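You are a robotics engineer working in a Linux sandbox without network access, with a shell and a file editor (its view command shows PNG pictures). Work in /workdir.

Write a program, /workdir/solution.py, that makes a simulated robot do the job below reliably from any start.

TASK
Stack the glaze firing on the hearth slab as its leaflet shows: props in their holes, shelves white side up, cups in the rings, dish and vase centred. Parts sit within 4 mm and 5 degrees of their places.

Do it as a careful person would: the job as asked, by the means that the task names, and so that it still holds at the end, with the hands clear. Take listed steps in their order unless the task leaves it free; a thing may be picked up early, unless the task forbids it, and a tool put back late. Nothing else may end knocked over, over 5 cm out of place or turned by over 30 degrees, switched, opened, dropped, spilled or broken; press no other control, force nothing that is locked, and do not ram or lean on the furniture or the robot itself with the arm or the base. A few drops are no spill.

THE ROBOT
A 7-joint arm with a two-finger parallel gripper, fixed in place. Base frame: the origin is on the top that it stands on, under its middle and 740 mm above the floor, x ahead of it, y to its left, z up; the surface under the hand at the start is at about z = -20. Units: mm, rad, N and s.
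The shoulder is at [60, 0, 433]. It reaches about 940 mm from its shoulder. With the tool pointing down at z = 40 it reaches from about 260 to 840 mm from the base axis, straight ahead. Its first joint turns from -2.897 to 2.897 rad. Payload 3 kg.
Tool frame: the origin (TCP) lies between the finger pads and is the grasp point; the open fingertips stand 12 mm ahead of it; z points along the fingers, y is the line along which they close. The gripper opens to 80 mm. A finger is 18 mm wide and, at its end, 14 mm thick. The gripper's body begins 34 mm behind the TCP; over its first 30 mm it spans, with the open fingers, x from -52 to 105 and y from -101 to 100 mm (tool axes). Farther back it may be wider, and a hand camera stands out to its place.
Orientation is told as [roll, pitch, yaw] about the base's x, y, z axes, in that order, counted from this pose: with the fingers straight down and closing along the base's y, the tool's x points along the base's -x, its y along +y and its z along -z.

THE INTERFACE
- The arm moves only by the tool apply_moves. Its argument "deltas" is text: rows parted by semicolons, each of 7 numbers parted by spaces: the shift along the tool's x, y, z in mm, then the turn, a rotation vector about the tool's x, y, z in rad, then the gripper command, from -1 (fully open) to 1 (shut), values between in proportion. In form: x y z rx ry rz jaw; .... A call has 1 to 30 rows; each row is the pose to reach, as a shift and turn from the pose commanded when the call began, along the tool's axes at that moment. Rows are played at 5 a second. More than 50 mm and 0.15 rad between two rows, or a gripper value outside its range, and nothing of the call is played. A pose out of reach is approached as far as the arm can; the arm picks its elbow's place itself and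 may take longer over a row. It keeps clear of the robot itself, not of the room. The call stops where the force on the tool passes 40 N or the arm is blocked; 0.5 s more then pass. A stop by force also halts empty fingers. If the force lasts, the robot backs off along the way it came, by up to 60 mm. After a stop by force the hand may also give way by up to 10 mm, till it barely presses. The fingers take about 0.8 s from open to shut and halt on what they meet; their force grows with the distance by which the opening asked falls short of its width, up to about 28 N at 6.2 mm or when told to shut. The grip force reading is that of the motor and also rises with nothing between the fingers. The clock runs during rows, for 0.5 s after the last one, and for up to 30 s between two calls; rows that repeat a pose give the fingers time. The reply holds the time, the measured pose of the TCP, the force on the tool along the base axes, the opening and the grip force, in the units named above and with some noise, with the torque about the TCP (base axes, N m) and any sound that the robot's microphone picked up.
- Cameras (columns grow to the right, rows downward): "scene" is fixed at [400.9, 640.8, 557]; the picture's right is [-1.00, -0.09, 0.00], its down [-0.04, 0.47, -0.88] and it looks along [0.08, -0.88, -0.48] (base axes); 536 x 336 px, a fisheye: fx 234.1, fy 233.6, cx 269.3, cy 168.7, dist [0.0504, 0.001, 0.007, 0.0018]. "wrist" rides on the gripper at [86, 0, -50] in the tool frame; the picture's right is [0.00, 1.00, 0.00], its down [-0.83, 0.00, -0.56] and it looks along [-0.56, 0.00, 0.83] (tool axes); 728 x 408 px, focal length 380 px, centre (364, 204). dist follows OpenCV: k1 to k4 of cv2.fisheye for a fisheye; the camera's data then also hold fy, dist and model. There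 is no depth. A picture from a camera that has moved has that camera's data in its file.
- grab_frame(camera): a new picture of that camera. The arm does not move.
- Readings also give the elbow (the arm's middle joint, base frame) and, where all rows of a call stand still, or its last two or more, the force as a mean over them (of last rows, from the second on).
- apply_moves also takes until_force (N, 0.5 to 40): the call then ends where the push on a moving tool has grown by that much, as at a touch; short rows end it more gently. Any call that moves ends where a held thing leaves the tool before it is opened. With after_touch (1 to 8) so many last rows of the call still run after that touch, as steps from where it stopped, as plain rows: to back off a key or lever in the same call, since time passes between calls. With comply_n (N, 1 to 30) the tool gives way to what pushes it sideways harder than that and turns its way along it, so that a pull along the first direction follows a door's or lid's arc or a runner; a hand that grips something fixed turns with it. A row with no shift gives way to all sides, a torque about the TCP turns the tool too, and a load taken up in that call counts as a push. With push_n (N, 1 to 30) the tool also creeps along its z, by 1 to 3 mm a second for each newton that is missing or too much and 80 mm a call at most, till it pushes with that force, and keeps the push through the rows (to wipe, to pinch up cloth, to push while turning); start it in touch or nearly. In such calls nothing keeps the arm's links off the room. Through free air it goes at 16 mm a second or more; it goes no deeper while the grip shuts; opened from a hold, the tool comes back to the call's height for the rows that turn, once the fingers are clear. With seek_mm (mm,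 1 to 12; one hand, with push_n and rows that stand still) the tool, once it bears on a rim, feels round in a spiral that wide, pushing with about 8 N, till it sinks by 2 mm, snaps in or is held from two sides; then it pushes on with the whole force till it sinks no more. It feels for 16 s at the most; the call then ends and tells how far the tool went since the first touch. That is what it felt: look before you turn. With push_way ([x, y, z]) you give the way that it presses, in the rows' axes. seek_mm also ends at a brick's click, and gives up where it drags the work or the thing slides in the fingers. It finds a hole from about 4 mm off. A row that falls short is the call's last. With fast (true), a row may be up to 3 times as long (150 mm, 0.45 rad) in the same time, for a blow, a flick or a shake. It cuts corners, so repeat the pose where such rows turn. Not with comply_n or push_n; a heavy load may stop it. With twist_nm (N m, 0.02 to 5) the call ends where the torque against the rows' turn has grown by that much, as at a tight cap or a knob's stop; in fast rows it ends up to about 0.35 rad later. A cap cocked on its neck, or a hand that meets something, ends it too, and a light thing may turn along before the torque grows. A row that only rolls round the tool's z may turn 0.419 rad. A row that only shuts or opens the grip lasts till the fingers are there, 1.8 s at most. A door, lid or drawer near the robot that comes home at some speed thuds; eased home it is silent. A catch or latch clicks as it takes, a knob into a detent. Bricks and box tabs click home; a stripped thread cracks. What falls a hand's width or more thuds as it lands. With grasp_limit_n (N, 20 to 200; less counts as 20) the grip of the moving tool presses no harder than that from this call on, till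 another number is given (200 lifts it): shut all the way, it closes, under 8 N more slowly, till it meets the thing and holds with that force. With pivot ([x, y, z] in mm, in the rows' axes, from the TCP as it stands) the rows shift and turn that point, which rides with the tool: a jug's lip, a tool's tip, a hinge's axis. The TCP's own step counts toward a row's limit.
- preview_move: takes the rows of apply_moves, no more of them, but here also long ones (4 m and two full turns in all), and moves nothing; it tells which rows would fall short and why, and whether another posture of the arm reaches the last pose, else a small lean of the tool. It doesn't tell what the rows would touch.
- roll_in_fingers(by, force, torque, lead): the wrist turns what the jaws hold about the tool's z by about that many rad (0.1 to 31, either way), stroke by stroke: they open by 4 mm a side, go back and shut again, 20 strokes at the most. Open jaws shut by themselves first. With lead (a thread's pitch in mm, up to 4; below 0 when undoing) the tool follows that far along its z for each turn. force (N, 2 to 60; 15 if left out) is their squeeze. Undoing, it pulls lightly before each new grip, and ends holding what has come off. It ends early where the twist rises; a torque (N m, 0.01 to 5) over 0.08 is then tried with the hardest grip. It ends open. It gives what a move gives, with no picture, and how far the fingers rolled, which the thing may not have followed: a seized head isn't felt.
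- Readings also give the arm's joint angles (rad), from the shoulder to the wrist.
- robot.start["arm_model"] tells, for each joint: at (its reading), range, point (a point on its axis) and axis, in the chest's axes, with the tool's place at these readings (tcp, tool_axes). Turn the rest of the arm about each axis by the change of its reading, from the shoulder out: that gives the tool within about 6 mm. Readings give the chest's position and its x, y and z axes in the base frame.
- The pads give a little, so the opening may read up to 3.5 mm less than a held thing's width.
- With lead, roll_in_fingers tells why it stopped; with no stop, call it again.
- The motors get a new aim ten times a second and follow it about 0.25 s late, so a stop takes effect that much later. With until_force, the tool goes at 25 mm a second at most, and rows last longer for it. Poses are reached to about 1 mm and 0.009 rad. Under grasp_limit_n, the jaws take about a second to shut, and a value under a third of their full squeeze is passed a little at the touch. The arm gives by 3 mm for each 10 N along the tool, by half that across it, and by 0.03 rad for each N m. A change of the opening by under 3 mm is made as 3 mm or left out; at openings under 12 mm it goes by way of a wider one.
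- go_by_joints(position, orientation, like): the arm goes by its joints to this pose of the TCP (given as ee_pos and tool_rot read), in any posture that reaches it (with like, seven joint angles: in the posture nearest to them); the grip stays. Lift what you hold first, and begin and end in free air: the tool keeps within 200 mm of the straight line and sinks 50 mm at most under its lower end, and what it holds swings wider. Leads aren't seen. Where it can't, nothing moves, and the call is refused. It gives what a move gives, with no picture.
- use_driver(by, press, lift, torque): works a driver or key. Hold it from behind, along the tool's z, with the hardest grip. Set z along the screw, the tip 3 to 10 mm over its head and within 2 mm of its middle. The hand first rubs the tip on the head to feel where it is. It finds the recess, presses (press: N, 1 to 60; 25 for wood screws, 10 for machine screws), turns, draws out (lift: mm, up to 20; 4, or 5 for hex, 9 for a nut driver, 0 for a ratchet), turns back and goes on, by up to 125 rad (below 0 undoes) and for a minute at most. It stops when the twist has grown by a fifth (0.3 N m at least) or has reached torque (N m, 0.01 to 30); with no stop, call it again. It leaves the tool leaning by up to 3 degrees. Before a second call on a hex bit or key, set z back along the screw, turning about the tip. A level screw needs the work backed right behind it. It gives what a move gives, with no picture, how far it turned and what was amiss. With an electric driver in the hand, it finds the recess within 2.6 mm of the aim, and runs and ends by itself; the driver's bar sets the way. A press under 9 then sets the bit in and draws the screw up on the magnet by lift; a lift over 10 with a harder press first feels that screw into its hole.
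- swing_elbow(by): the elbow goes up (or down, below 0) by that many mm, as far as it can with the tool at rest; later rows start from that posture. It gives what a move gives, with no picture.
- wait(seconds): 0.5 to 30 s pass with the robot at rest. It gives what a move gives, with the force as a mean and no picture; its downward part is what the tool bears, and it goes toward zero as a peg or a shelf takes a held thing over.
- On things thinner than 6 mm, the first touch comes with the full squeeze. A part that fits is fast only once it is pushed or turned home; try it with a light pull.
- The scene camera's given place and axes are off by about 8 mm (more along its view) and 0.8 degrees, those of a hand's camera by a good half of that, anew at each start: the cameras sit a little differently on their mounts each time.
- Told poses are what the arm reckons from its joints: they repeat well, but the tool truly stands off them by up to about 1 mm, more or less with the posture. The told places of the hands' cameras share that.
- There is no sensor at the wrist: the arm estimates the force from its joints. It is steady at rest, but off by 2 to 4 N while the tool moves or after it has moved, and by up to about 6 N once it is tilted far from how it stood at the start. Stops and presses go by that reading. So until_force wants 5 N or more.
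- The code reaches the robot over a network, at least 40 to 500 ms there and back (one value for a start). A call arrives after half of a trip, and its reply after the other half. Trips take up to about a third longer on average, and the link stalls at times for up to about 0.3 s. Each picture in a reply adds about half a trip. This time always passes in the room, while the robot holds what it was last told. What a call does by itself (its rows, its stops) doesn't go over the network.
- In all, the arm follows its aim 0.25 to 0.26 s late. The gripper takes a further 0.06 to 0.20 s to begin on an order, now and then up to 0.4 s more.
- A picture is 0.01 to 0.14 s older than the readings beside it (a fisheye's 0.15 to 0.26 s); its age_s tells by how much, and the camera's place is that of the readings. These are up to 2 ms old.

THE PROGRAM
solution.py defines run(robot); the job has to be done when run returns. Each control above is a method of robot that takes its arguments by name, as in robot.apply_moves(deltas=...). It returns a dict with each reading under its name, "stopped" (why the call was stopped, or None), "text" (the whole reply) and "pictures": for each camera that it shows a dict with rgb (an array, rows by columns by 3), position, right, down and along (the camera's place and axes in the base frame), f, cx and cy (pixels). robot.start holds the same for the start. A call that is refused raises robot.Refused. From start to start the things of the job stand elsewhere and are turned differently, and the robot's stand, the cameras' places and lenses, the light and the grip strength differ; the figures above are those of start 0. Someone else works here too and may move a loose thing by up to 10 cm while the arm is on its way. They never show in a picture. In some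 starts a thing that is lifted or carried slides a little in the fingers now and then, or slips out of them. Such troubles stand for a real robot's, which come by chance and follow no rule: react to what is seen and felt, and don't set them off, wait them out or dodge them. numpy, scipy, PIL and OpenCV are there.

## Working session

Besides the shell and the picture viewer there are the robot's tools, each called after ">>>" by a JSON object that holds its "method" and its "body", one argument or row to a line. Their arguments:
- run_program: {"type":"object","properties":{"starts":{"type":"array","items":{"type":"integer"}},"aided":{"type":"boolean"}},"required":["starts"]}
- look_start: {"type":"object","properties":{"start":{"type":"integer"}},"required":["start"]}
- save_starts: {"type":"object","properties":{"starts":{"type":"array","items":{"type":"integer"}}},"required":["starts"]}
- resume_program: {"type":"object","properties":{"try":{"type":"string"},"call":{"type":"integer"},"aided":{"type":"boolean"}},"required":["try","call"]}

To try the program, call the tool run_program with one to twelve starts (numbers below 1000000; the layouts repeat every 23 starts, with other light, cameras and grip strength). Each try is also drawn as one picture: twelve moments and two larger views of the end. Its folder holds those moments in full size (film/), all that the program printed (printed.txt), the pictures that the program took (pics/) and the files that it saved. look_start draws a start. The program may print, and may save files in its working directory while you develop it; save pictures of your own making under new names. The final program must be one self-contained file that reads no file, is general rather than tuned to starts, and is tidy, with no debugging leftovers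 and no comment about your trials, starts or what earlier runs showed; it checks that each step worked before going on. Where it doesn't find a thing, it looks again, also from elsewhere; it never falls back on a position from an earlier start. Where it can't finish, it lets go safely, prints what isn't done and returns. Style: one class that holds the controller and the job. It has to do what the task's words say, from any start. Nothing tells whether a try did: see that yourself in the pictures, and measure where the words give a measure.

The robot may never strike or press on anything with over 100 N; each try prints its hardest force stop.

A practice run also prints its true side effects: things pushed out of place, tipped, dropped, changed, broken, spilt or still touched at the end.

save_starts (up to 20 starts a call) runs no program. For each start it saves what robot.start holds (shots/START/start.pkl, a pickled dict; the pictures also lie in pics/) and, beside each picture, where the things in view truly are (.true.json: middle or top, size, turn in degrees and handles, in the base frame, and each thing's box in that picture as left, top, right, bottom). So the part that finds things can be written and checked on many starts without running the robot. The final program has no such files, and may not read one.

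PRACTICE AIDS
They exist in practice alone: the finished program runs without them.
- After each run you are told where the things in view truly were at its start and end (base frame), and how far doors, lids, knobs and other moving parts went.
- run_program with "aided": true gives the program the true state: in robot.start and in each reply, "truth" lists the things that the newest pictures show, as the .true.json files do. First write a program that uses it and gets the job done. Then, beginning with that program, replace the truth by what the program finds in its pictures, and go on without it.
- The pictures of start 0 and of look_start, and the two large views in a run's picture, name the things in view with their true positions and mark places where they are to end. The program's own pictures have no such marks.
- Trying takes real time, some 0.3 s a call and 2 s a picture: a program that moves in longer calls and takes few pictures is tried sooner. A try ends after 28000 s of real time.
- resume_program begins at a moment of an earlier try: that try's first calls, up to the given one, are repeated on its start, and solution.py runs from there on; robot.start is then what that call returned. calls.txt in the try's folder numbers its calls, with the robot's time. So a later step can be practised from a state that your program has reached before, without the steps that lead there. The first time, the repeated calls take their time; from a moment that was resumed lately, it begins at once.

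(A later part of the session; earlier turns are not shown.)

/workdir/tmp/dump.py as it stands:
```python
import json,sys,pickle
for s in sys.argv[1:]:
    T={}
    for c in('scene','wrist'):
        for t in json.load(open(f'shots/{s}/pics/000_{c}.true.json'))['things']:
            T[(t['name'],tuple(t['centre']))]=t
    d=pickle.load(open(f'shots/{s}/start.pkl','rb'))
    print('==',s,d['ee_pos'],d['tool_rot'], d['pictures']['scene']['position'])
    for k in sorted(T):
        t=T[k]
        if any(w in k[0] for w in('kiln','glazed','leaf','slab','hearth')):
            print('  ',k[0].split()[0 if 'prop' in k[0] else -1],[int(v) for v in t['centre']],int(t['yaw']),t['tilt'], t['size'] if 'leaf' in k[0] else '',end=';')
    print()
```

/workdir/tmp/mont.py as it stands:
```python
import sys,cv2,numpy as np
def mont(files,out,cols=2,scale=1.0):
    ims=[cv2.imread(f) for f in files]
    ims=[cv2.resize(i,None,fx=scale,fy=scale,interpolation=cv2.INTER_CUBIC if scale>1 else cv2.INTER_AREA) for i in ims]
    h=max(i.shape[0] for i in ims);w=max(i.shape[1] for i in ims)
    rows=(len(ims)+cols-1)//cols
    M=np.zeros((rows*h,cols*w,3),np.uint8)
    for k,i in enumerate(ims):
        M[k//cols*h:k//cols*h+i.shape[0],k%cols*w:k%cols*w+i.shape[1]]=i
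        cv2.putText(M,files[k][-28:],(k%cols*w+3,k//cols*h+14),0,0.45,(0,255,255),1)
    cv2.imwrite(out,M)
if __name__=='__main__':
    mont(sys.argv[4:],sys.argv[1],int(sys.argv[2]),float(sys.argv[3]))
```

```bash
cd /workdir; python3 tmp/dump.py 12 13 14 15 16 17 18 19 20 21 22 23 24 46; python3 - <<'E'
import json,glob
names={}
for f in glob.glob('/workdir/shots/*/pics/*.true.json'):
    for t in json.load(open(f))['things']:
        names.setdefault(t['name'],t)
for k,v in names.items(): print(k,{a:b for a,b in v.items() if a not in('name','box')})
E
```

```text
== 12 [461.0, -55.2, 308.4] [0.0, 0.0, 0.0] [ 54.8 500.8 712.7]
   vase [595, 27, 33] 101 0 ;   cup [803, 152, 12] -96 0 ;   cup [822, -84, 0] -139 88 ;   cup [895, 56, 12] -76 0 ;   dish [705, -89, 7] -172 0 ;   slab [534, 251, 5] 135 0 ;   shelf [242, 362, 71] 141 80 ;   shelf [302, 422, 71] 141 80 ;   leaflet [484, -114, 113] 134 0 [420.0, 193.0, 265.0];   short [258, 598, -7] -136 90 ;   short [420, 181, 19] -157 0 ;   short [551, 442, 19] -54 0 ;   tall [383, 374, 5] 135 90 ;   tall [446, 653, -7] -47 90 ;   tall [645, 439, -7] 134 90 ;
== 13 [247.3, 395.0, 296.1] [0.002, 0.0, -0.002] [228.6 646.  717.4]
   vase [767, 313, 33] 156 0 ;   cup [629, 60, 12] -10 0 ;   cup [680, 398, 12] -103 0 ;   cup [759, 170, 12] -158 0 ;   dish [814, 20, 2] -107 33 ;   slab [534, 322, 5] 135 0 ;   board [537, 325, 1] 135 0 ;   shelf [242, 432, 71] 141 80 ;   shelf [302, 493, 71] 141 80 ;   leaflet [181, 280, 113] 135 0 [420.0, 193.0, 265.0];   short [414, 740, -7] -45 90 ;   short [479, 450, 5] 45 90 ;   short [631, 512, -7] 132 90 ;   tall [295, 701, -5] -143 93 ;   tall [439, 409, 31] 46 0 ;   tall [562, 495, 5] 44 90 ;
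== 14 [259.9, 492.3, 277.6] [0.0, 0.0, 0.0] [ 395.6 -493.2  715.3]
   vase [759, -25, 33] -92 0 ;   cup [622, 54, 12] -173 0 ;   cup [756, 218, 12] -103 0 ;   cup [785, 72, 12] -145 0 ;   dish [674, 342, 7] -20 0 ;   shelf [242, 362, 71] 141 80 ;   shelf [302, 422, 71] 141 80 ;   short [545, 511, -7] 135 90 ;   short [600, 395, 19] -132 0 ;   short [613, 469, -7] -45 90 ;   tall [431, 139, 31] -52 0 ;   tall [481, 383, 31] -149 0 ;   tall [521, 552, -6] -47 92 ;
== 15 [377.6, 368.0, 344.4] [0.0, 0.0, 0.0] [402.5 485.  548.7]
   vase [680, 159, 33] -143 0 ;   cup [634, -4, 12] 27 0 ;   cup [791, 3, 12] -143 0 ;   cup [820, 261, 0] -40 88 ;   dish [793, 126, 7] 72 0 ;   slab [534, 251, 5] 135 0 ;   board [537, 254, 1] 135 0 ;   shelf [242, 362, 71] 141 80 ;   shelf [302, 422, 71] 141 80 ;   leaflet [181, 209, 113] 135 0 [420.0, 193.0, 265.0];   short [343, 659, -5] 38 95 ;   short [400, 299, 19] 149 0 ;   short [534, 435, 19] 44 0 ;   tall [286, 621, -5] -139 93 ;   tall [478, 399, 31] -142 0 ;   tall [639, 353, 31] -43 0 ;
== 16 [515.5, 219.2, 282.4] [0.0, -0.002, -0.002] [ 56.6 651.1 713.8]
   vase [697, 68, 33] -27 0 ;   cup [801, 32, 12] 78 0 ;   cup [815, 319, 12] 12 0 ;   cup [817, 122, 12] 105 0 ;   dish [692, 183, 7] -108 0 ;   slab [605, 322, 5] 135 0 ;   board [608, 325, 1] 135 0 ;   shelf [312, 432, 71] 141 80 ;   shelf [373, 493, 71] 141 80 ;   leaflet [563, -31, 113] 135 0 [420.0, 193.0, 265.0];   short [425, 528, 19] 66 0 ;   short [513, 429, 19] -128 0 ;   short [542, 472, 19] 109 0 ;   tall [443, 346, 31] -9 0 ;   tall [465, 475, 31] -49 0 ;   tall [577, 651, -7] -45 90 ;
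== 17 [375.3, 242.8, 239.0] [0.0, 0.0, 0.0] [226.1 651.9 713.7]
   vase [659, 11, 33] -53 0 ;   cup [653, 146, 12] -140 0 ;   cup [826, 89, 12] -31 0 ;   cup [851, 181, 12] -105 0 ;   dish [651, 433, 7] -104 0 ;   slab [534, 322, 5] 135 0 ;   board [537, 325, 1] 135 0 ;   shelf [242, 433, 71] 141 80 ;   shelf [302, 493, 71] 141 80 ;   leaflet [181, 280, 113] 135 0 [420.0, 193.0, 265.0];   short [299, 707, -7] 44 90 ;   short [596, 487, 19] 3 0 ;   short [706, 278, 19] 63 0 ;   tall [384, 291, 31] 140 0 ;   tall [397, 480, 31] 89 0 ;   tall [622, 531, -7] -49 90 ;
== 18 [195.2, 388.5, 279.8] [-0.002, 0.0, -0.002] [396.7 497.  712.4]
   vase [774, 239, 33] 91 0 ;   cup [771, -74, 12] 81 0 ;   cup [832, -11, 12] 155 0 ;   cup [904, 78, 12] 22 0 ;   dish [742, 30, 7] -80 0 ;   shelf [242, 362, 71] 141 80 ;   shelf [302, 422, 71] 141 80 ;   leaflet [181, 209, 113] 135 0 [420.0, 193.0, 265.0];   short [279, 535, 19] 175 0 ;   short [450, 623, -7] -44 90 ;   short [520, 428, 19] -88 0 ;   tall [269, 626, -7] -132 90 ;   tall [354, 242, 31] 170 0 ;   tall [698, 315, 31] -32 0 ;
== 19 [351.3, 266.8, 290.6] [0.0, 0.0, 0.0] [405.3 648.9 713. ]
   vase [904, 175, 33] 88 0 ;   cup [746, 148, 12] -77 0 ;   cup [805, 64, 12] 84 0 ;   cup [829, 330, 0] -40 88 ;   dish [689, 7, 7] -10 0 ;   slab [534, 322, 5] 135 0 ;   board [537, 325, 1] 135 0 ;   shelf [242, 432, 71] 141 80 ;   shelf [302, 493, 71] 141 80 ;   leaflet [181, 280, 113] 135 0 [420.0, 193.0, 265.0];   short [361, 735, 0] 85 111 ;   short [431, 414, 19] 106 0 ;   short [566, 487, 19] -6 0 ;   tall [275, 606, 31] 137 0 ;   tall [400, 240, 31] 24 0 ;   tall [539, 532, 31] -27 0 ;
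== 20 [398.0, 303.6, 301.9] [0.0, 0.0, 0.0] [218.2 642.9 554.5]
   vase [524, 139, 33] 54 0 ;   cup [662, 491, 0] -55 88 ;   cup [666, 278, 12] 0 0 ;   cup [768, 136, 12] 18 0 ;   dish [617, 65, 7] 129 0 ;   slab [463, 392, 5] 135 0 ;   board [467, 396, 1] 135 0 ;   shelf [171, 503, 71] 141 80 ;   shelf [231, 563, 71] 141 80 ;   leaflet [422, 40, 113] 135 0 [420.0, 193.0, 265.0];   short [431, 545, 19] -167 0 ;   short [431, 696, -7] 135 90 ;   short [488, 581, 5] 41 90 ;   tall [286, 401, 31] 142 0 ;   tall [311, 568, 31] 22 0 ;   tall [532, 520, 31] 30 0 ;
== 21 [482.0, 55.2, 336.4] [0.002, 0.0, -0.002] [226.  501.8 713.5]
   vase [892, 190, 33] 166 0 ;   cup [671, 128, 12] 135 0 ;   cup [696, 47, 12] 118 0 ;   cup [762, 144, 12] 136 0 ;   dish [729, 375, 3] -87 37 ;   slab [534, 322, 5] 135 0 ;   shelf [242, 432, 71] 141 80 ;   shelf [302, 493, 71] 141 80 ;   leaflet [480, -43, 113] 134 0 [420.0, 193.0, 265.0];   short [287, 634, 19] -13 0 ;   short [467, 679, -7] 131 90 ;   short [563, 586, -7] -44 90 ;   tall [402, 424, 5] 137 90 ;   tall [515, 506, 31] -75 0 ;   tall [651, 435, 31] 17 0 ;
== 22 [516.3, 216.0, 313.7] [0.0, 0.0, 0.0] [ 58.7 649.5 556.2]
   vase [783, -55, 33] -26 0 ;   cup [672, 377, 12] 136 0 ;   cup [781, 97, 12] -165 0 ;   cup [814, 248, 12] -30 0 ;   dish [730, 206, 7] 111 0 ;   slab [569, 286, 5] 135 0 ;   board [573, 290, 1] 135 0 ;   shelf [277, 397, 71] 141 80 ;   shelf [337, 457, 71] 141 80 ;   leaflet [217, 245, 113] 135 0 [420.0, 193.0, 265.0];   short [372, 701, -7] -142 90 ;   short [486, 405, 19] 102 0 ;   short [587, 537, -5] -46 94 ;   tall [277, 634, -7] 44 90 ;   tall [350, 508, 26] 29 45 ;   tall [401, 252, 31] 29 0 ;
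== 23 [238.4, 503.3, 269.9] [0.0, 0.0, 0.0] [399.2 495.  552.7]
   vase [769, 10, 33] -84 0 ;   cup [521, 57, 12] 126 0 ;   cup [607, 9, 12] -141 0 ;   cup [682, 168, 12] -147 0 ;   dish [779, 206, 7] 41 0 ;   shelf [242, 362, 71] 141 80 ;   shelf [302, 422, 71] 141 80 ;   short [341, 470, 19] -134 0 ;   short [460, 619, -7] -47 90 ;   short [607, 386, 19] -50 0 ;   tall [344, 621, 31] 10 0 ;   tall [556, 420, 31] 7 0 ;   tall [678, 402, -7] -39 90 ;
== 24 [423.0, 237.2, 247.9] [0.0, 0.0, 0.0] [225.5 651.9 553.3]
   vase [615, 80, 33] 95 0 ;   cup [764, 106, 12] -155 0 ;   cup [810, -26, 0] 45 88 ;   cup [846, 73, 12] -66 0 ;   dish [817, 204, 7] -108 0 ;   slab [534, 322, 5] 135 0 ;   board [537, 325, 1] 135 0 ;   shelf [242, 432, 71] 141 80 ;   shelf [302, 493, 71] 141 80 ;   leaflet [181, 280, 113] 135 0 [420.0, 193.0, 265.0];   short [340, 728, -5] 44 95 ;   short [454, 698, -7] 135 90 ;   short [627, 413, 19] 148 0 ;   tall [271, 693, -7] 45 90 ;   tall [524, 500, 31] -94 0 ;   tall [585, 456, 31] 10 0 ;
== 46 [263.7, 317.1, 291.4] [0.0, 0.0, 0.0] [227.7 495.2 556.7]
   vase [769, 10, 33] -84 0 ;   cup [521, 57, 12] 126 0 ;   cup [607, 9, 12] -141 0 ;   cup [682, 168, 12] -147 0 ;   dish [779, 206, 7] 41 0 ;   slab [534, 251, 5] 135 0 ;   board [537, 254, 1] 135 0 ;   shelf [242, 362, 71] 141 80 ;   shelf [302, 422, 71] 141 80 ;   leaflet [181, 209, 113] 135 0 [420.0, 193.0, 265.0];   short [341, 469, 19] -134 0 ;   short [460, 619, -7] -47 90 ;   short [607, 386, 19] -50 0 ;   tall [344, 621, 31] 10 0 ;   tall [556, 420, 31] 7 0 ;   tall [678, 402, -7] -39 90 ;
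tall kiln prop {'centre': [353.0, 525.0, 31.0], 'size': [27.0, 27.0, 78.0], 'yaw': -151.0, 'tilt': 0, 'foot_top_z': [-8.0, 70.0]}
glazed sake cup {'centre': [656.0, 108.0, 12.0], 'size': [44.0, 42.0, 40.0], 'yaw': 71.0, 'tilt': 0, 'foot_top_z': [-8.0, 32.0]}
kiln shelf {'centre': [302.0, 493.0, 71.0], 'size': [159.0, 184.0, 10.0], 'yaw': 141.0, 'tilt': 80, 'foot_top_z': [-47.0, 190.0]}
short kiln prop {'centre': [280.0, 621.0, 19.0], 'size': [27.0, 27.0, 53.0], 'yaw': -151.0, 'tilt': 0, 'foot_top_z': [-8.0, 45.0]}
glazed salt dish {'centre': [767.0, 181.0, 7.0], 'size': [57.0, 54.0, 30.0], 'yaw': -46.0, 'tilt': 0, 'foot_top_z': [-8.0, 22.0]}
glazed posy vase {'centre': [711.0, 18.0, 33.0], 'size': [54.0, 51.0, 82.0], 'yaw': -47.0, 'tilt': 0, 'foot_top_z': [-8.0, 75.0]}
hearth slab {'centre': [534.0, 322.0, 5.0], 'size': [200.0, 200.0, 25.0], 'yaw': 135.0, 'tilt': 0, 'foot_top_z': [-8.0, 17.0]}
kiln board {'centre': [537.0, 325.0, 1.0], 'size': [800.0, 320.0, 42.0], 'yaw': 135.0, 'tilt': 0, 'foot_top_z': [-20.0, 22.0]}
leaflet {'centre': [181.0, 280.0, 113.0], 'size': [420.0, 193.0, 265.0], 'yaw': 135.0, 'tilt': 0, 'foot_top_z': [-20.0, 245.0]}
shipping label {'centre': [81.0, 601.0, 55.0], 'size': [60.0, 90.0, 0.0], 'yaw': 135.0, 'tilt': 0, 'foot_top_z': [54.0, 56.0]}
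fern stamp {'centre': [196.0, 653.0, -8.0], 'size': [44.0, 56.0, 24.0], 'yaw': 131.0, 'tilt': 0, 'foot_top_z': [-20.0, 4.0]}
label feeder {'centre': [54.0, 574.0, 18.0], 'size': [120.0, 118.0, 75.0], 'yaw': 135.0, 'tilt': 0, 'foot_top_z': [-20.0, 55.0]}
badge bowl {'centre': [672.0, -403.0, 131.0], 'size': [120.0, 117.0, 41.0], 'yaw': 45.0, 'tilt': 0, 'foot_top_z': [110.0, 151.0]}
```

```bash
cd /workdir; cat > tmp/base.py <<'E'
import numpy as np, cv2, pickle, json
from scipy.spatial.transform import Rotation as Rot
R0=np.diag([-1.,1,-1])
def rpy2R(r): return Rot.from_euler('xyz',r).as_matrix()@R0
def R2rpy(R): return Rot.from_matrix(R@R0).as_euler('xyz')
def Rz(a): return Rot.from_rotvec([0,0,a]).as_matrix()
CAMP=np.array([86.,0,-50]); CAMR=np.array([[0,1,0],[-.8265,0,-.5628],[-.5628,0,.8265]]).T
def look_pose(cam,target,up=(0,0,1)):
    a=np.array(target,float)-cam;a/=np.linalg.norm(a)
    r=np.cross(a,up);r/=np.linalg.norm(r);d=np.cross(a,r)
    Rc=np.c_[r,d,a];R=Rc@CAMR.T
    R=Rot.from_matrix(R).as_matrix()
    return np.array(cam)-R@CAMP,R
class C:
    def __init__(s,robot):
        s.r=robot;s.st=robot.start;s.jaw=-1;s.n=0
    def pose(s): return np.array(s.st['ee_pos'],float),rpy2R(s.st['tool_rot'])
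    def go(s,p,R,**k):
        try:
            s.st=s.r.go_by_joints(position=[float(x) for x in p],orientation=[float(x) for x in R2rpy(R)],**k)
            print('go',np.round(p),s.st['text'].replace('\n',' | ')[:400]);return True
        except s.r.Refused as e:
            print('refused',np.round(p),e);return False
    def move(s,p,R=None,jaw=None,step=40,ang=.12,hold=0,quiet=False,**k):
        p0,Rc=s.pose()
        if R is None:R=Rc
        if jaw is not None:s.jaw=jaw
        d=Rc.T@(np.array(p)-p0);w=Rot.from_matrix(Rc.T@R).as_rotvec()
        n=int(max(1,np.ceil(np.linalg.norm(d)/step),np.ceil(np.linalg.norm(w)/ang)))
        rows=[np.r_[d*(i+1)/n,w*(i+1)/n,s.jaw] for i in range(n)]
        rows+=[rows[-1]]*hold
        s.st=s.r.apply_moves(deltas=';'.join(' '.join('%.4f'%x for x in r) for r in rows),**k)
        if not quiet: print('mv',np.round(p,1),s.st['text'].replace('\n',' | ')[:420], list(s.st.get('pictures',{})))
        return s.st
    def snap(s,name=None):
        o=s.r.grab_frame(camera='wrist')
        if name: pickle.dump({k:v for k,v in o.items()},open(name+'.pkl','wb'))
        return o
E
cat tmp/base.py > solution.py; cat >> solution.py <<'E'
import time
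def run(robot):
    c=C(robot)
    print(json.dumps(robot.start['truth'])[:1500])
    U=np.array([-1,1,0])/2**.5;V=np.array([1,1,0])/2**.5;Z=np.array([0,0,1.])
    p,R=c.pose()
    t=time.time()
    c.move(p+[0,0,120]);print(time.time()-t)
    L=np.array([494,-30,113.])
    n=V*.8+Z*.6
    for du,dz,dist in[(0,0,330),(-110,50,200),(0,50,200),(110,50,200),(-110,-50,200),(0,-50,200),(110,-50,200)]:
        T=L+du*U+dz*(Z*.8-V*.6)
        p,R=look_pose(T+(V*.55+Z*.83)*(dist+30),T)
        t=time.time()
        if c.go(p,R): 
            print(time.time()-t);o=c.snap();print(time.time()-t)
    print(o['text'],o.keys())
E
```

```text
(no output)
```

>>> {"method": "run_program", "body": {
  "starts": [1],
  "aided": true
}}

```text
start 1: the program ran to its end; ended at 18 s after 15 calls; force stops 0; side effects: none; picture: runs/004_start1/film.png
truly, at the start (base frame, mm): tall kiln prop middle [585.0, 456.0, 31.0], turned 10.0 degrees; tall kiln prop middle [524.0, 500.0, 31.0], turned -94.0 degrees; tall kiln prop middle [270.0, 693.0, -7.0], turned 45.0 degrees; glazed sake cup middle [846.0, 74.0, 12.0], turned -66.0 degrees; glazed sake cup middle [764.0, 106.0, 12.0], turned -155.0 degrees; glazed sake cup middle [810.0, -26.0, 0.0], turned 45.0 degrees; kiln shelf middle [302.0, 493.0, 71.0], turned 141.0 degrees; short kiln prop middle [626.0, 413.0, 19.0], turned 148.0 degrees; short kiln prop middle [340.0, 728.0, -5.0], turned 44.0 degrees; short kiln prop middle [454.0, 698.0, -7.0], turned 135.0 degrees; glazed salt dish middle [817.0, 204.0, 7.0], turned -108.0 degrees; kiln shelf middle [242.0, 433.0, 71.0], turned 141.0 degrees; glazed posy vase middle [615.0, 81.0, 33.0], turned 95.0 degrees; leaflet middle [494.0, -30.0, 113.0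], turned 136.0 degrees; badge bowl middle [672.0, -403.0, 131.0], turned 45.0 degrees
truly, at the end (base frame, mm): tall kiln prop middle [585.0, 456.0, 31.0], turned 10.0 degrees; tall kiln prop middle [524.0, 500.0, 31.0], turned -94.0 degrees; tall kiln prop middle [270.0, 693.0, -7.0], turned 45.0 degrees; glazed sake cup middle [764.0, 106.0, 12.0], turned -155.0 degrees; kiln shelf middle [302.0, 493.0, 71.0], turned 141.0 degrees; short kiln prop middle [626.0, 413.0, 19.0], turned 148.0 degrees; short kiln prop middle [340.0, 728.0, -5.0], turned 44.0 degrees; short kiln prop middle [454.0, 698.0, -7.0], turned 135.0 degrees; glazed salt dish middle [817.0, 204.0, 7.0], turned -108.0 degrees; kiln shelf middle [242.0, 433.0, 71.0], turned 141.0 degrees; glazed posy vase middle [615.0, 81.0, 33.0], turned 95.0 degrees; leaflet middle [494.0, -30.0, 113.0], turned 136.0 degrees; hearth slab middle [534.0, 322.0, 5.0], turned 135.0 degrees; kiln board middle [537.0, 325.0, 1.0], turned 135.0 degrees; leaflet middle [181.0, 280.0, 113.0], turned 135.0 degrees
truly, parts that move: eyelet press lever turns from 0 (shut) to 75 (open) degrees: -0 at the start, -0 to -0 on the way, -0 at the end
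es: [0.201, 0.934, -0.077, 1.278, -0.588, 1.936, -0.565] | elbow: [358.0, 54.0, 555.1] | chest position: [0.1, -0.1, 433.0] | chest axes: [[1.0, -0.0002, 0.0], [0.0002, 1.0, 0.0], [0.0, 0.0, 1.0]]
5.513674736022949
7.598983287811279
go [552.  28. 245.] t: 8.6 | ee_pos: [551.7, 28.4, 245.4] | tool_rot: [-0.011, 1.185, 0.776] | ft_force: [-0.3, -0.2, 0.6] | torque: [0.06, 0.04, -0.25] | gripper_width: 80.0 | finger_force: 0.2 | joint angles: [0.422, 0.749, -0.178, 1.618, -0.421, 1.847, -0.436] | elbow: [316.0, 99.0, 609.1] | chest position: [0.1, -0.0, 433.0] | chest axes: [[1.0, 0.0001, 0.0], [-0.0001, 1.0, 0.0], [0.0, 0.0, 1.0]]
5.312329530715942
7.19849419593811
go [475. 106. 245.] t: 10.2 | ee_pos: [474.2, 106.4, 245.4] | tool_rot: [0.001, 1.185, 0.789] | ft_force: [-0.4, -1.1, 1.8] | torque: [0.15, -0.01, -0.17] | gripper_width: 80.0 | finger_force: 0.1 | joint angles: [0.518, 0.625, -0.099, 1.817, -0.311, 1.834, -0.278] | elbow: [283.0, 117.0, 641.0] | chest position: [0.1, -0.0, 433.0] | chest axes: [[1.0, 0.0001, 0.0], [-0.0001, 1.0, 0.0], [0.0, 0.0, 1.0]]
4.252835988998413
7.18017578125
go [673.  -7. 165.] t: 13.5 | ee_pos: [672.8, -6.9, 165.2] | tool_rot: [0.009, 1.18, 0.787] | ft_force: [-0.9, 0.8, 2.4] | torque: [0.13, -0.08, -0.05] | gripper_width: 80.0 | finger_force: 0.1 | joint angles: [0.298, 1.454, -0.283, 0.56, -0.398, 2.119, -0.698] | elbow: [376.2, 73.0, 391.0] | chest position: [0.1, -0.0, 433.0] | chest axes: [[1.0, -0.0001, 0.0], [0.0001, 1.0, 0.0], [0.0, 0.0, 1.0]]
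6.859414339065552
8.423226118087769
go [595.  71. 165.] t: 15.8 | ee_pos: [594.6, 71.1, 165.4] | tool_rot: [-0.003, 1.185, 0.782] | ft_force: [-0.5, -1.8, 2.0] | torque: [0.36, -0.03, -0.29] | gripper_width: 80.0 | finger_force: 0.0 | joint angles: [0.45, 1.08, -0.194, 1.234, -0.339, 1.911, -0.449] | elbow: [352.1, 124.1, 509.9] | chest position: [0.1, -0.0, 433.0] | chest axes: [[1.0, 0.0001, 0.0], [-0.0001, 1.0, 0.0], [0.0, 0.0, 1.0]]
4.639582395553589
6.917239427566528
go [517. 149. 165.] t: 17.7 | ee_pos: [516.8, 148.8, 165.4] | tool_rot: [-0.003, 1.185, 0.782] | ft_force: [-0.4, -1.0, 1.7] | torque: [0.15, -0.03, -0.19] | gripper_width: 80.0 | finger_force: 0.0 | joint angles: [0.581, 0.941, -0.152, 1.485, -0.23, 1.855, -0.293] | elbow: [319.9, 155.9, 553.2] | chest position: [0.1, -0.0, 433.0] | chest axes: [[1.0, 0.0001, 0.0], [-0.0001, 1.0, 0.0], [0.0, 0.0, 1.0]]
3.895749092102051
5.886597633361816
taken dict_keys(['stopped', 'text', 'taken', 'truth', 'pictures'])
```

```bash
cd /workdir; ls -R runs/004_start1 | head -60; cat runs/004_start1/calls.txt; head -c 3500 runs/004_start1/printed.txt
```

```text
runs/004_start1:
calls.txt
film
film.png
pics
printed.txt
solution.py

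runs/004_start1/film:
00_0s.png
01_0s.png
02_5s.png
03_5s.png
04_5s.png
05_10s.png
06_10s.png
07_16s.png
08_16s.png
09_16s.png
10_18s.png
11_18s.png

runs/004_start1/pics:
000_scene.json
000_scene.png
000_wrist.json
000_wrist.png
003_wrist.json
003_wrist.png
006_wrist.json
006_wrist.png
008_wrist.json
008_wrist.png
011_wrist.json
011_wrist.png
013_wrist.json
013_wrist.png
016_wrist.json
016_wrist.png
018_wrist.json
018_wrist.png
1 1.6 s apply_moves
2 5.0 s go_by_joints
3 5.2 s grab_frame
4 6.7 s go_by_joints
5 7.0 s grab_frame
6 8.6 s go_by_joints
7 8.8 s grab_frame
8 10.2 s go_by_joints
9 10.5 s grab_frame
10 13.5 s go_by_joints
11 13.8 s grab_frame
12 15.8 s go_by_joints
13 16.1 s grab_frame
14 17.7 s go_by_joints
15 18.0 s grab_frame
[{"name": "tall kiln prop", "centre": [585.0, 456.0, 31.0], "size": [27.0, 27.0, 78.0], "yaw": 10.0, "tilt": 0, "foot_top_z": [-8.0, 70.0]}, {"name": "tall kiln prop", "centre": [524.0, 500.0, 31.0], "size": [27.0, 27.0, 78.0], "yaw": -94.0, "tilt": 0, "foot_top_z": [-8.0, 70.0]}, {"name": "tall kiln prop", "centre": [270.0, 693.0, -7.0], "size": [27.0, 27.0, 78.0], "yaw": 45.0, "tilt": 90, "foot_top_z": [-25.0, 12.0]}, {"name": "glazed sake cup", "centre": [846.0, 74.0, 12.0], "size": [44.0, 42.0, 40.0], "yaw": -66.0, "tilt": 0, "foot_top_z": [-8.0, 32.0]}, {"name": "glazed sake cup", "centre": [764.0, 106.0, 12.0], "size": [44.0, 42.0, 40.0], "yaw": -155.0, "tilt": 0, "foot_top_z": [-8.0, 32.0]}, {"name": "glazed sake cup", "centre": [810.0, -26.0, 0.0], "size": [44.0, 42.0, 40.0], "yaw": 45.0, "tilt": 88, "foot_top_z": [-21.0, 22.0]}, {"name": "kiln shelf", "centre": [302.0, 493.0, 71.0], "size": [159.0, 184.0, 10.0], "yaw": 141.0, "tilt": 80, "foot_top_z": [-47.0, 190.0]}, {"name": "short kiln prop", "centre": [626.0, 413.0, 19.0], "size":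 [27.0, 27.0, 53.0], "yaw": 148.0, "tilt": 0, "foot_top_z": [-8.0, 45.0]}, {"name": "short kiln prop", "centre": [340.0, 728.0, -5.0], "size": [27.0, 27.0, 53.0], "yaw": 44.0, "tilt": 95, "foot_top_z": [-23.0, 13.0]}, {"name": "short kiln prop", "centre": [454.0, 698.0, -7.0], "size": [27.0, 27.0, 53.0], "yaw": 135.0, "tilt": 90, "foot_top_z": [-23.0, 9.0]}, {"name": "glazed salt dish", "centre": [817.0, 204.0, 7.0], "size": [57.0, 54.0,
mv [ 473.5 -104.2  405.2] t: 1.6 | ee_pos: [473.2, -104.5, 404.9] | tool_rot: [0.0, 0.0, 0.0] | ft_force: [-0.2, -0.3, -1.0] | torque: [0.14, -0.1, -0.05] | gripper_width: 80.0 | finger_force: 0.1 | joint angles: [0.614, -0.49, -0.813, 2.484, -0.407, 1.047, 0.075] | elbow: [14.0, -105.9, 738.0] | joints allow a turn about the tool's z of: [2.269, -4.189] | chest position: [0.1, -0.0, 433.0] | chest axes: [[1.0, 0.0, 0.0], [0.0, 1.0, 0.0], [0. []
3.7073991298675537
go [624. 100. 313.] t: 5.0 | ee_pos: [623.9, 100.0, 313.4] | tool_rot: [0.003, 1.184, 0.789] | ft_force: [1.0, -1.7, 3.7] | torque: [0.42, 0.0, -0.29] | gripper_width: 80.0 | finger_force: 0.0 | joint angles: [0.497, 0.991, -0.243, 1.012, -0.375, 2.201, -0.59] | elbow: [340.1, 129.9, 538.9] | chest position: [0.1, -0.0, 433.0] | chest axes: [[1.0, 0.0001, 0.0], [-0.0001, 1.0, 0.0], [0.0, 0.0, 1.0]]
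9.090031862258911
11.337466955184937
go [630. -49. 245.] t: 6.7 | ee_pos: [630.1, -49.7, 245.7] | tool_rot: [0.001, 1.183, 0.782] | ft_force: [-0.6, -0.5, 1.5] | torque: [0.07, 0.13, -0.17] | gripper_width: 80.0 | finger_force: 0.1 | joint angles: [0.201, 0.934, -0.077, 1.278, -0.588, 1.936, -0.565] | elbow: [358.0, 54.0, 555.1] | chest position: [0.1, -0.1, 433.0] | chest axes: [[1.0, -0.0002, 0.0], [0.0002, 1.0, 0.0], [0.0, 0.0, 1.0]]
5.513674736022949
7.598983287811279
go [552.  28. 245.] t: 8.6 | ee_pos: [551.7, 28.4, 245.4] | tool_rot: [-0.011, 1.185, 0.776] | ft_force: [-0.3, -0.2, 0.6] | torque: [0.06, 0.04, -0.25] | gripper_width: 80.0 | finger_force: 0.2 | joint angles: [0.422, 0.749, -0.178, 1.618, -0.421, 1.847, -0.436] | elbow: [316.0, 99.0, 609.1] | chest position: [0.1, -0.0, 433.0] | chest axes: [[1.0, 0.0001, 0.0], [-0.0001, 1.0, 0.0], [0.0, 0.0, 1.0]]
5.312329530715942
7.19849419593811
go [475. 106. 245.] t: 10.2 | ee_pos: [474.2, 106.4, 245.4] | tool_rot: [0.001, 1.185, 0.789] | ft_force: [-0.4, -1.1, 1.8] | torque: [0.15, -0.01, -0.17] | gripper_width: 80.0 | finger_force: 0.1 | joint angles:
```

View /workdir/runs/004_start1/film.png

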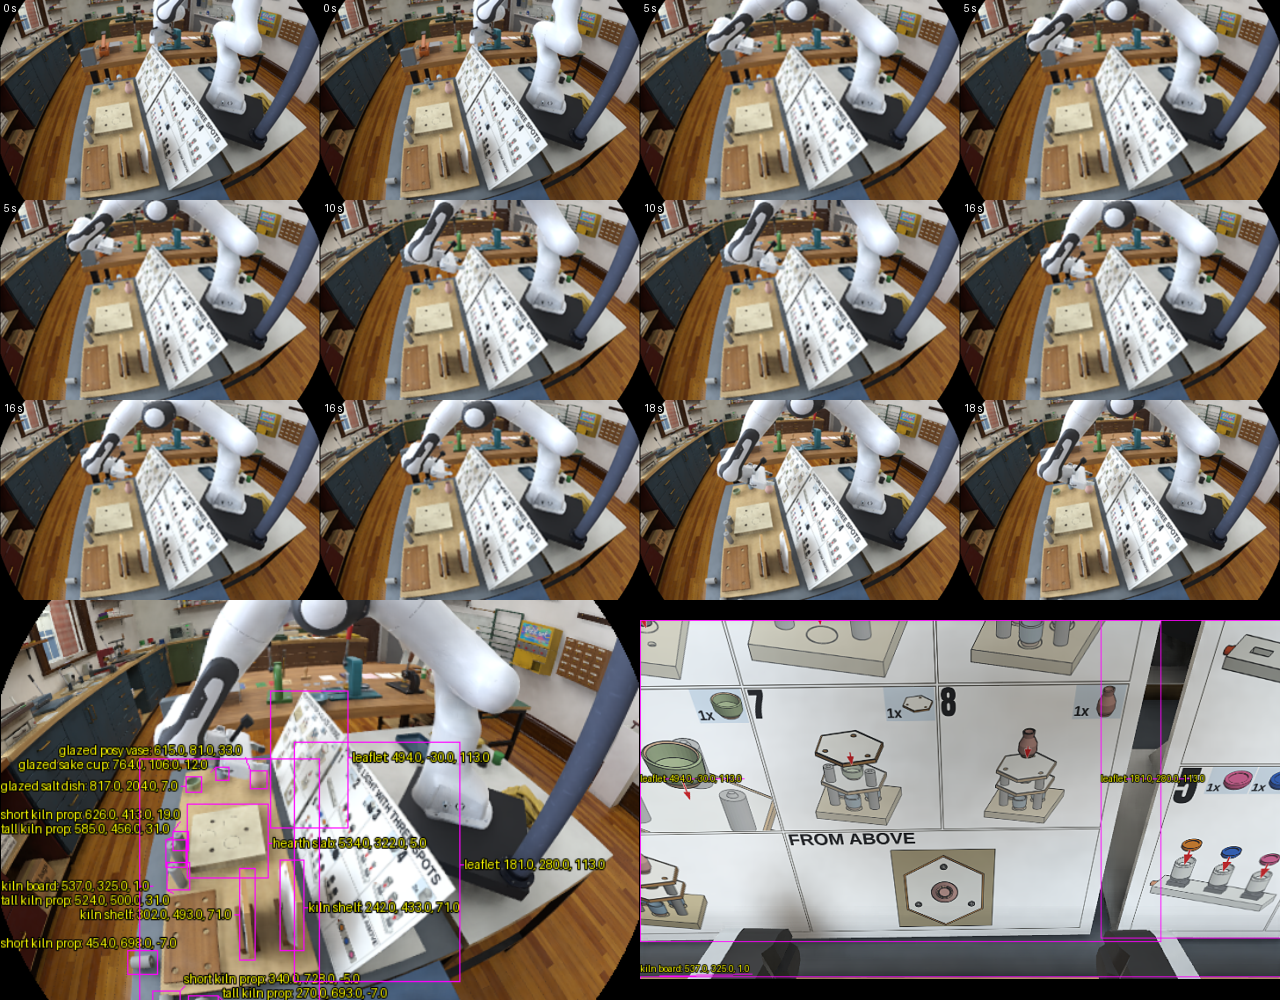

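```bash
cd /workdir; python3 tmp/mont.py tmp/m1.png 2 1.35 runs/004_start1/pics/{003,006,008,011,013,016}_wrist.png
```

```text
(no output)
```

View /workdir/tmp/m1.png

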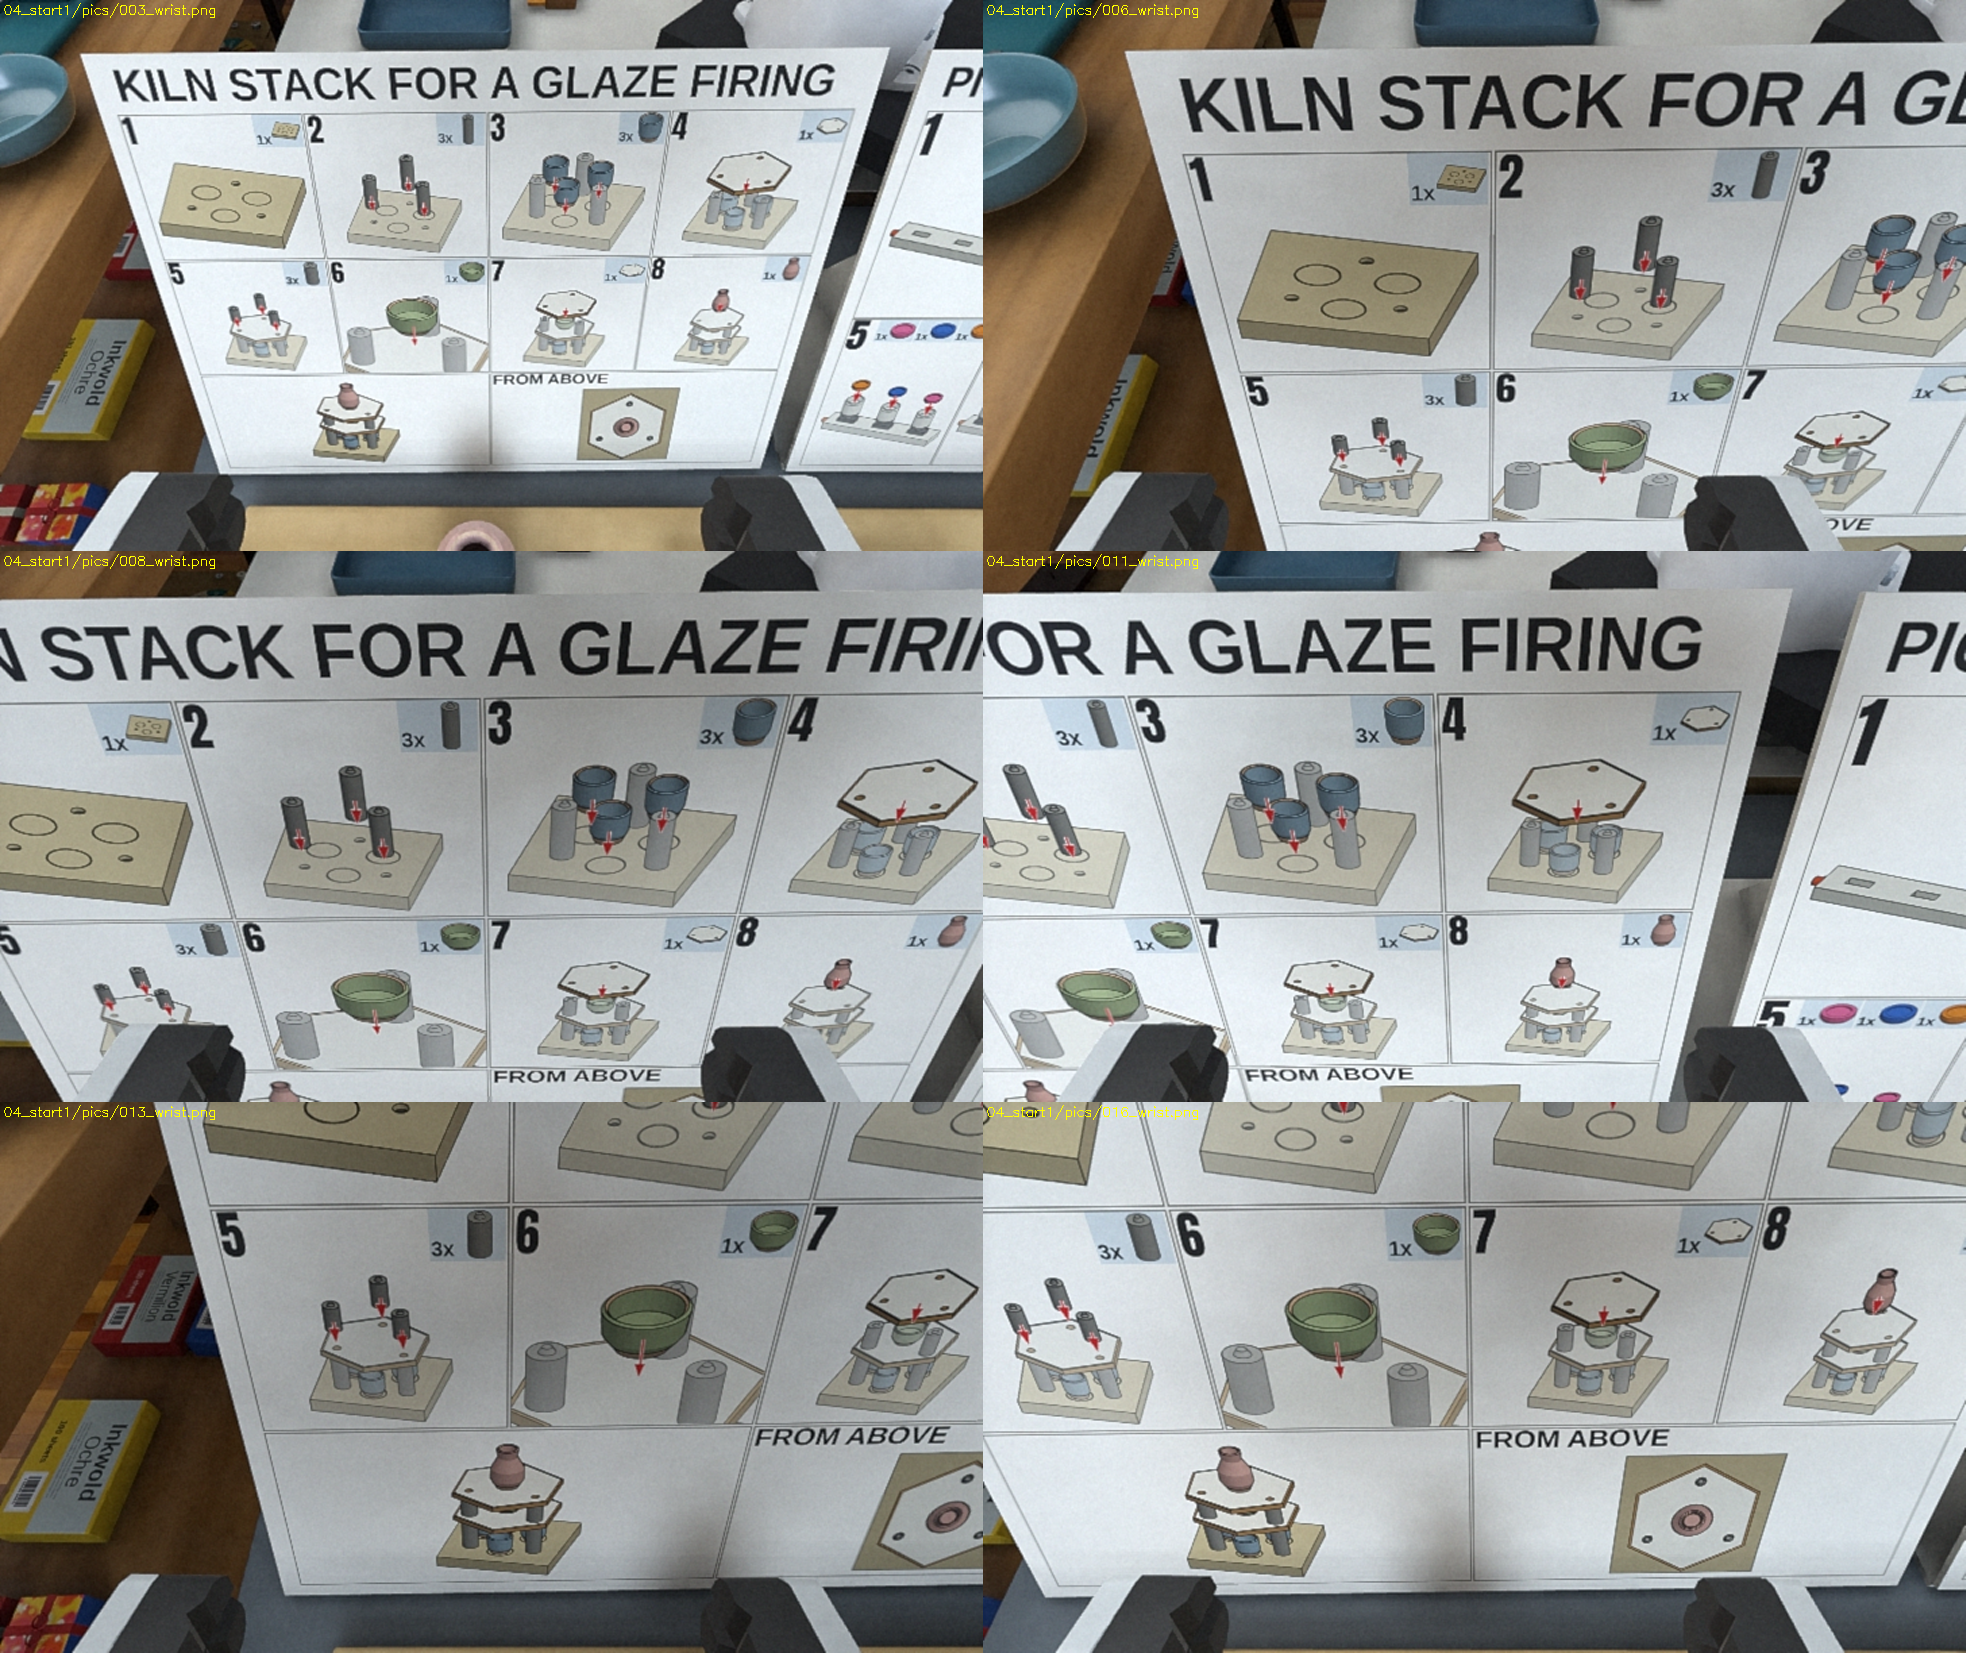

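```bash
cd /workdir; cat tmp/base.py > solution.py; cat >> solution.py <<'E'
def run(robot):
    c=C(robot)
    U=np.array([-1,1,0])/2**.5;V=np.array([1,1,0])/2**.5;Z=np.array([0,0,1.])
    p,R=c.pose()
    c.move(p+[0,0,120])
    def view(T,el,az,dist,name):
        T=np.array(T,float);az=np.radians(az);el=np.radians(el)
        h=np.array([np.cos(az),np.sin(az),0])
        p,R=look_pose(T+dist*(-h*np.cos(el)+Z*np.sin(el)),T,up=h*np.sin(el)+Z*np.cos(el))
        if c.go(p,R): c.snap(name)
    view([534,322,17],90,225,420,'a0')
    view([700,130,0],90,225,420,'a1')
    view([320,560,0],90,225,450,'a2')
    view([534,322,17],80,225,200,'a3')
    view([585,456,40],55,45,190,'a4')
    view([454,698,-7],60,45,160,'a5')
    view([340,728,-7],60,45,160,'a6')
    view([270,693,-7],60,45,160,'a7')
    view([330,520,200],60,135,220,'a8')
    view([272,463,70],55,135,320,'a9')
    view([810,-26,0],60,0,170,'a10')
    view([817,204,0],60,0,170,'a11')
    view([615,81,30],60,-45,200,'a12')
E
```

```text
(no output)
```

>>> {"method": "run_program", "body": {
  "starts": [1],
  "aided": true
}}

```text
start 1: the program ran to its end; ended at 31 s after 25 calls; force stops 4, the hardest at 64 N; side effects: none; picture: runs/005_start1/film.png
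truly, at the start (base frame, mm): tall kiln prop middle [585.0, 456.0, 31.0], turned 10.0 degrees; tall kiln prop middle [524.0, 500.0, 31.0], turned -94.0 degrees; tall kiln prop middle [270.0, 693.0, -7.0], turned 45.0 degrees; glazed sake cup middle [846.0, 74.0, 12.0], turned -66.0 degrees; glazed sake cup middle [764.0, 106.0, 12.0], turned -155.0 degrees; glazed sake cup middle [810.0, -26.0, 0.0], turned 45.0 degrees; kiln shelf middle [302.0, 493.0, 71.0], turned 141.0 degrees; short kiln prop middle [626.0, 413.0, 19.0], turned 148.0 degrees; short kiln prop middle [340.0, 728.0, -5.0], turned 44.0 degrees; short kiln prop middle [454.0, 698.0, -7.0], turned 135.0 degrees; glazed salt dish middle [817.0, 204.0, 7.0], turned -108.0 degrees; kiln shelf middle [242.0, 433.0, 71.0], turned 141.0 degrees; glazed posy vase middle [615.0, 81.0, 33.0], turned 95.0 degrees; leaflet middle [494.0, -30.0, 113.0], turned 136.0 degrees; badge bowl middle [672.0, -403.0, 131.0], turned 45.0 degrees
truly, at the end (base frame, mm): tall kiln prop middle [546.0, 486.0, 6.0], turned 118.0 degrees; tall kiln prop middle [499.0, 545.0, 11.0], turned -149.0 degrees; tall kiln prop middle [270.0, 693.0, -7.0], turned 45.0 degrees; glazed sake cup middle [846.0, 74.0, 12.0], turned -66.0 degrees; glazed sake cup middle [764.0, 106.0, 12.0], turned -155.0 degrees; glazed sake cup middle [810.0, -26.0, 0.0], turned 45.0 degrees; kiln shelf middle [301.0, 492.0, 71.0], turned 141.0 degrees; short kiln prop middle [626.0, 413.0, 19.0], turned 148.0 degrees; short kiln prop middle [337.0, 730.0, -6.0], turned 42.0 degrees; short kiln prop middle [454.0, 698.0, -7.0], turned 135.0 degrees; glazed salt dish middle [817.0, 204.0, 7.0], turned -108.0 degrees; kiln shelf middle [241.0,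 432.0, 71.0], turned 141.0 degrees; glazed posy vase middle [615.0, 81.0, 33.0], turned 95.0 degrees; hearth slab middle [515.0, 246.0, 5.0], turned 147.0 degrees; leaflet middle [494.0, -30.0, 113.0], turned 136.0 degrees; kiln board middle [537.0, 325.0, 1.0], turned 135.0 degrees
3] | ft_force: [-2.8, 0.6, 0.4] | torque: [0.04, -0.28, -0.12] | gripper_width: 74.9 | finger_force: 0.0 | joint angles: [0.552, 1.196, 0.106, 1.143, 0.113, 1.377, -0.33] | elbow: [331.1, 178.1, 471.9] | chest position: [-0.0, 0.2, 433.0] | chest axes: [[1.0, 0.0006, 0.0], [-0.0006, 1.0, -0.0001], [0.0, 0.0001, 1.0]] | stops so fa
go [219. 642.  32.] t: 19.1 | ee_pos: [508.9, 462.7, 40.7] | tool_rot: [-0.379, 0.781, 1.768] | ft_force: [-0.8, -1.1, 2.7] | torque: [0.35, -0.02, 0.03] | gripper_width: 74.9 | finger_force: 0.1 | joint angles: [0.97, 1.129, 0.024, 1.391, -0.942, 1.15, -0.298] | elbow: [240.0, 266.0, 493.9] | the forearm leant on something, up to 51 N | chest position: [-0.0, -0.0, 433.0] | chest axes: [[1.0, 0.0002, 0.0], [-0.0002,
go [402. 448. 291.] t: 22.6 | ee_pos: [402.9, 447.3, 291.1] | tool_rot: [-0.004, 1.12, -0.787] | ft_force: [-0.3, -2.3, -0.5] | torque: [0.38, 0.08, -0.05] | gripper_width: 74.9 | finger_force: 0.1 | joint angles: [-0.387, 0.808, 1.121, 2.112, 0.522, 0.881, 1.047] | elbow: [322.9, -27.2, 625.0] | chest position: [0.1, -0.0, 433.0] | chest axes: [[1.0, -0.0001, 0.0], [0.0001, 1.0, 0.0], [0.0, 0.0, 1.0]] | stops so far
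go [390. 345. 234.] t: 24.2 | ee_pos: [390.8, 344.3, 233.7] | tool_rot: [0.0, 1.213, -0.789] | ft_force: [0.6, -0.6, 2.0] | torque: [0.04, 0.05, 0.08] | gripper_width: 74.9 | finger_force: 0.0 | joint angles: [-0.592, 0.841, 1.051, 2.272, 0.51, 0.949, 0.838] | elbow: [318.1, -87.0, 613.0] | chest position: [0.1, -0.0, 433.0] | chest axes: [[1.0, -0.0001, 0.0], [0.0001, 1.0, 0.0], [0.0, 0.0, 1.0]] | stops so far: 4, t
refused [733. -26.  48.] it found no way there; nothing moved
go [740. 204.  48.] t: 28.0 | ee_pos: [543.2, 202.8, 36.8] | tool_rot: [-0.117, 0.272, 0.864] | ft_force: [-4.4, -1.2, 3.2] | torque: [0.15, -0.22, 0.07] | gripper_width: 75.3 | finger_force: 0.9 | joint angles: [-0.119, 0.92, 0.531, 1.962, -1.009, 0.819, 0.265] | elbow: [357.0, 7.1, 568.1] | chest position: [0.1, -0.0, 433.0] | chest axes: [[1.0, 0.0, 0.0001], [0.0, 1.0, 0.0], [-0.0001, 0.0, 1.0]] | stops so far: 5,
go [550. 146. 104.] t: 30.5 | ee_pos: [550.1, 146.5, 103.9] | tool_rot: [-0.003, 1.118, 2.358] | ft_force: [-0.7, -2.8, 2.0] | torque: [0.36, -0.06, -0.01] | gripper_width: 77.2 | finger_force: 0.1 | joint angles: [0.606, 0.691, -0.037, 2.21, -1.658, 1.061, -0.262] | elbow: [280.0, 148.1, 624.0] | chest position: [0.1, -0.0, 433.0] | chest axes: [[1.0, 0.0001, 0.0], [-0.0001, 1.0, 0.0], [0.0, 0.0, 1.0]] | stops so fa
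```

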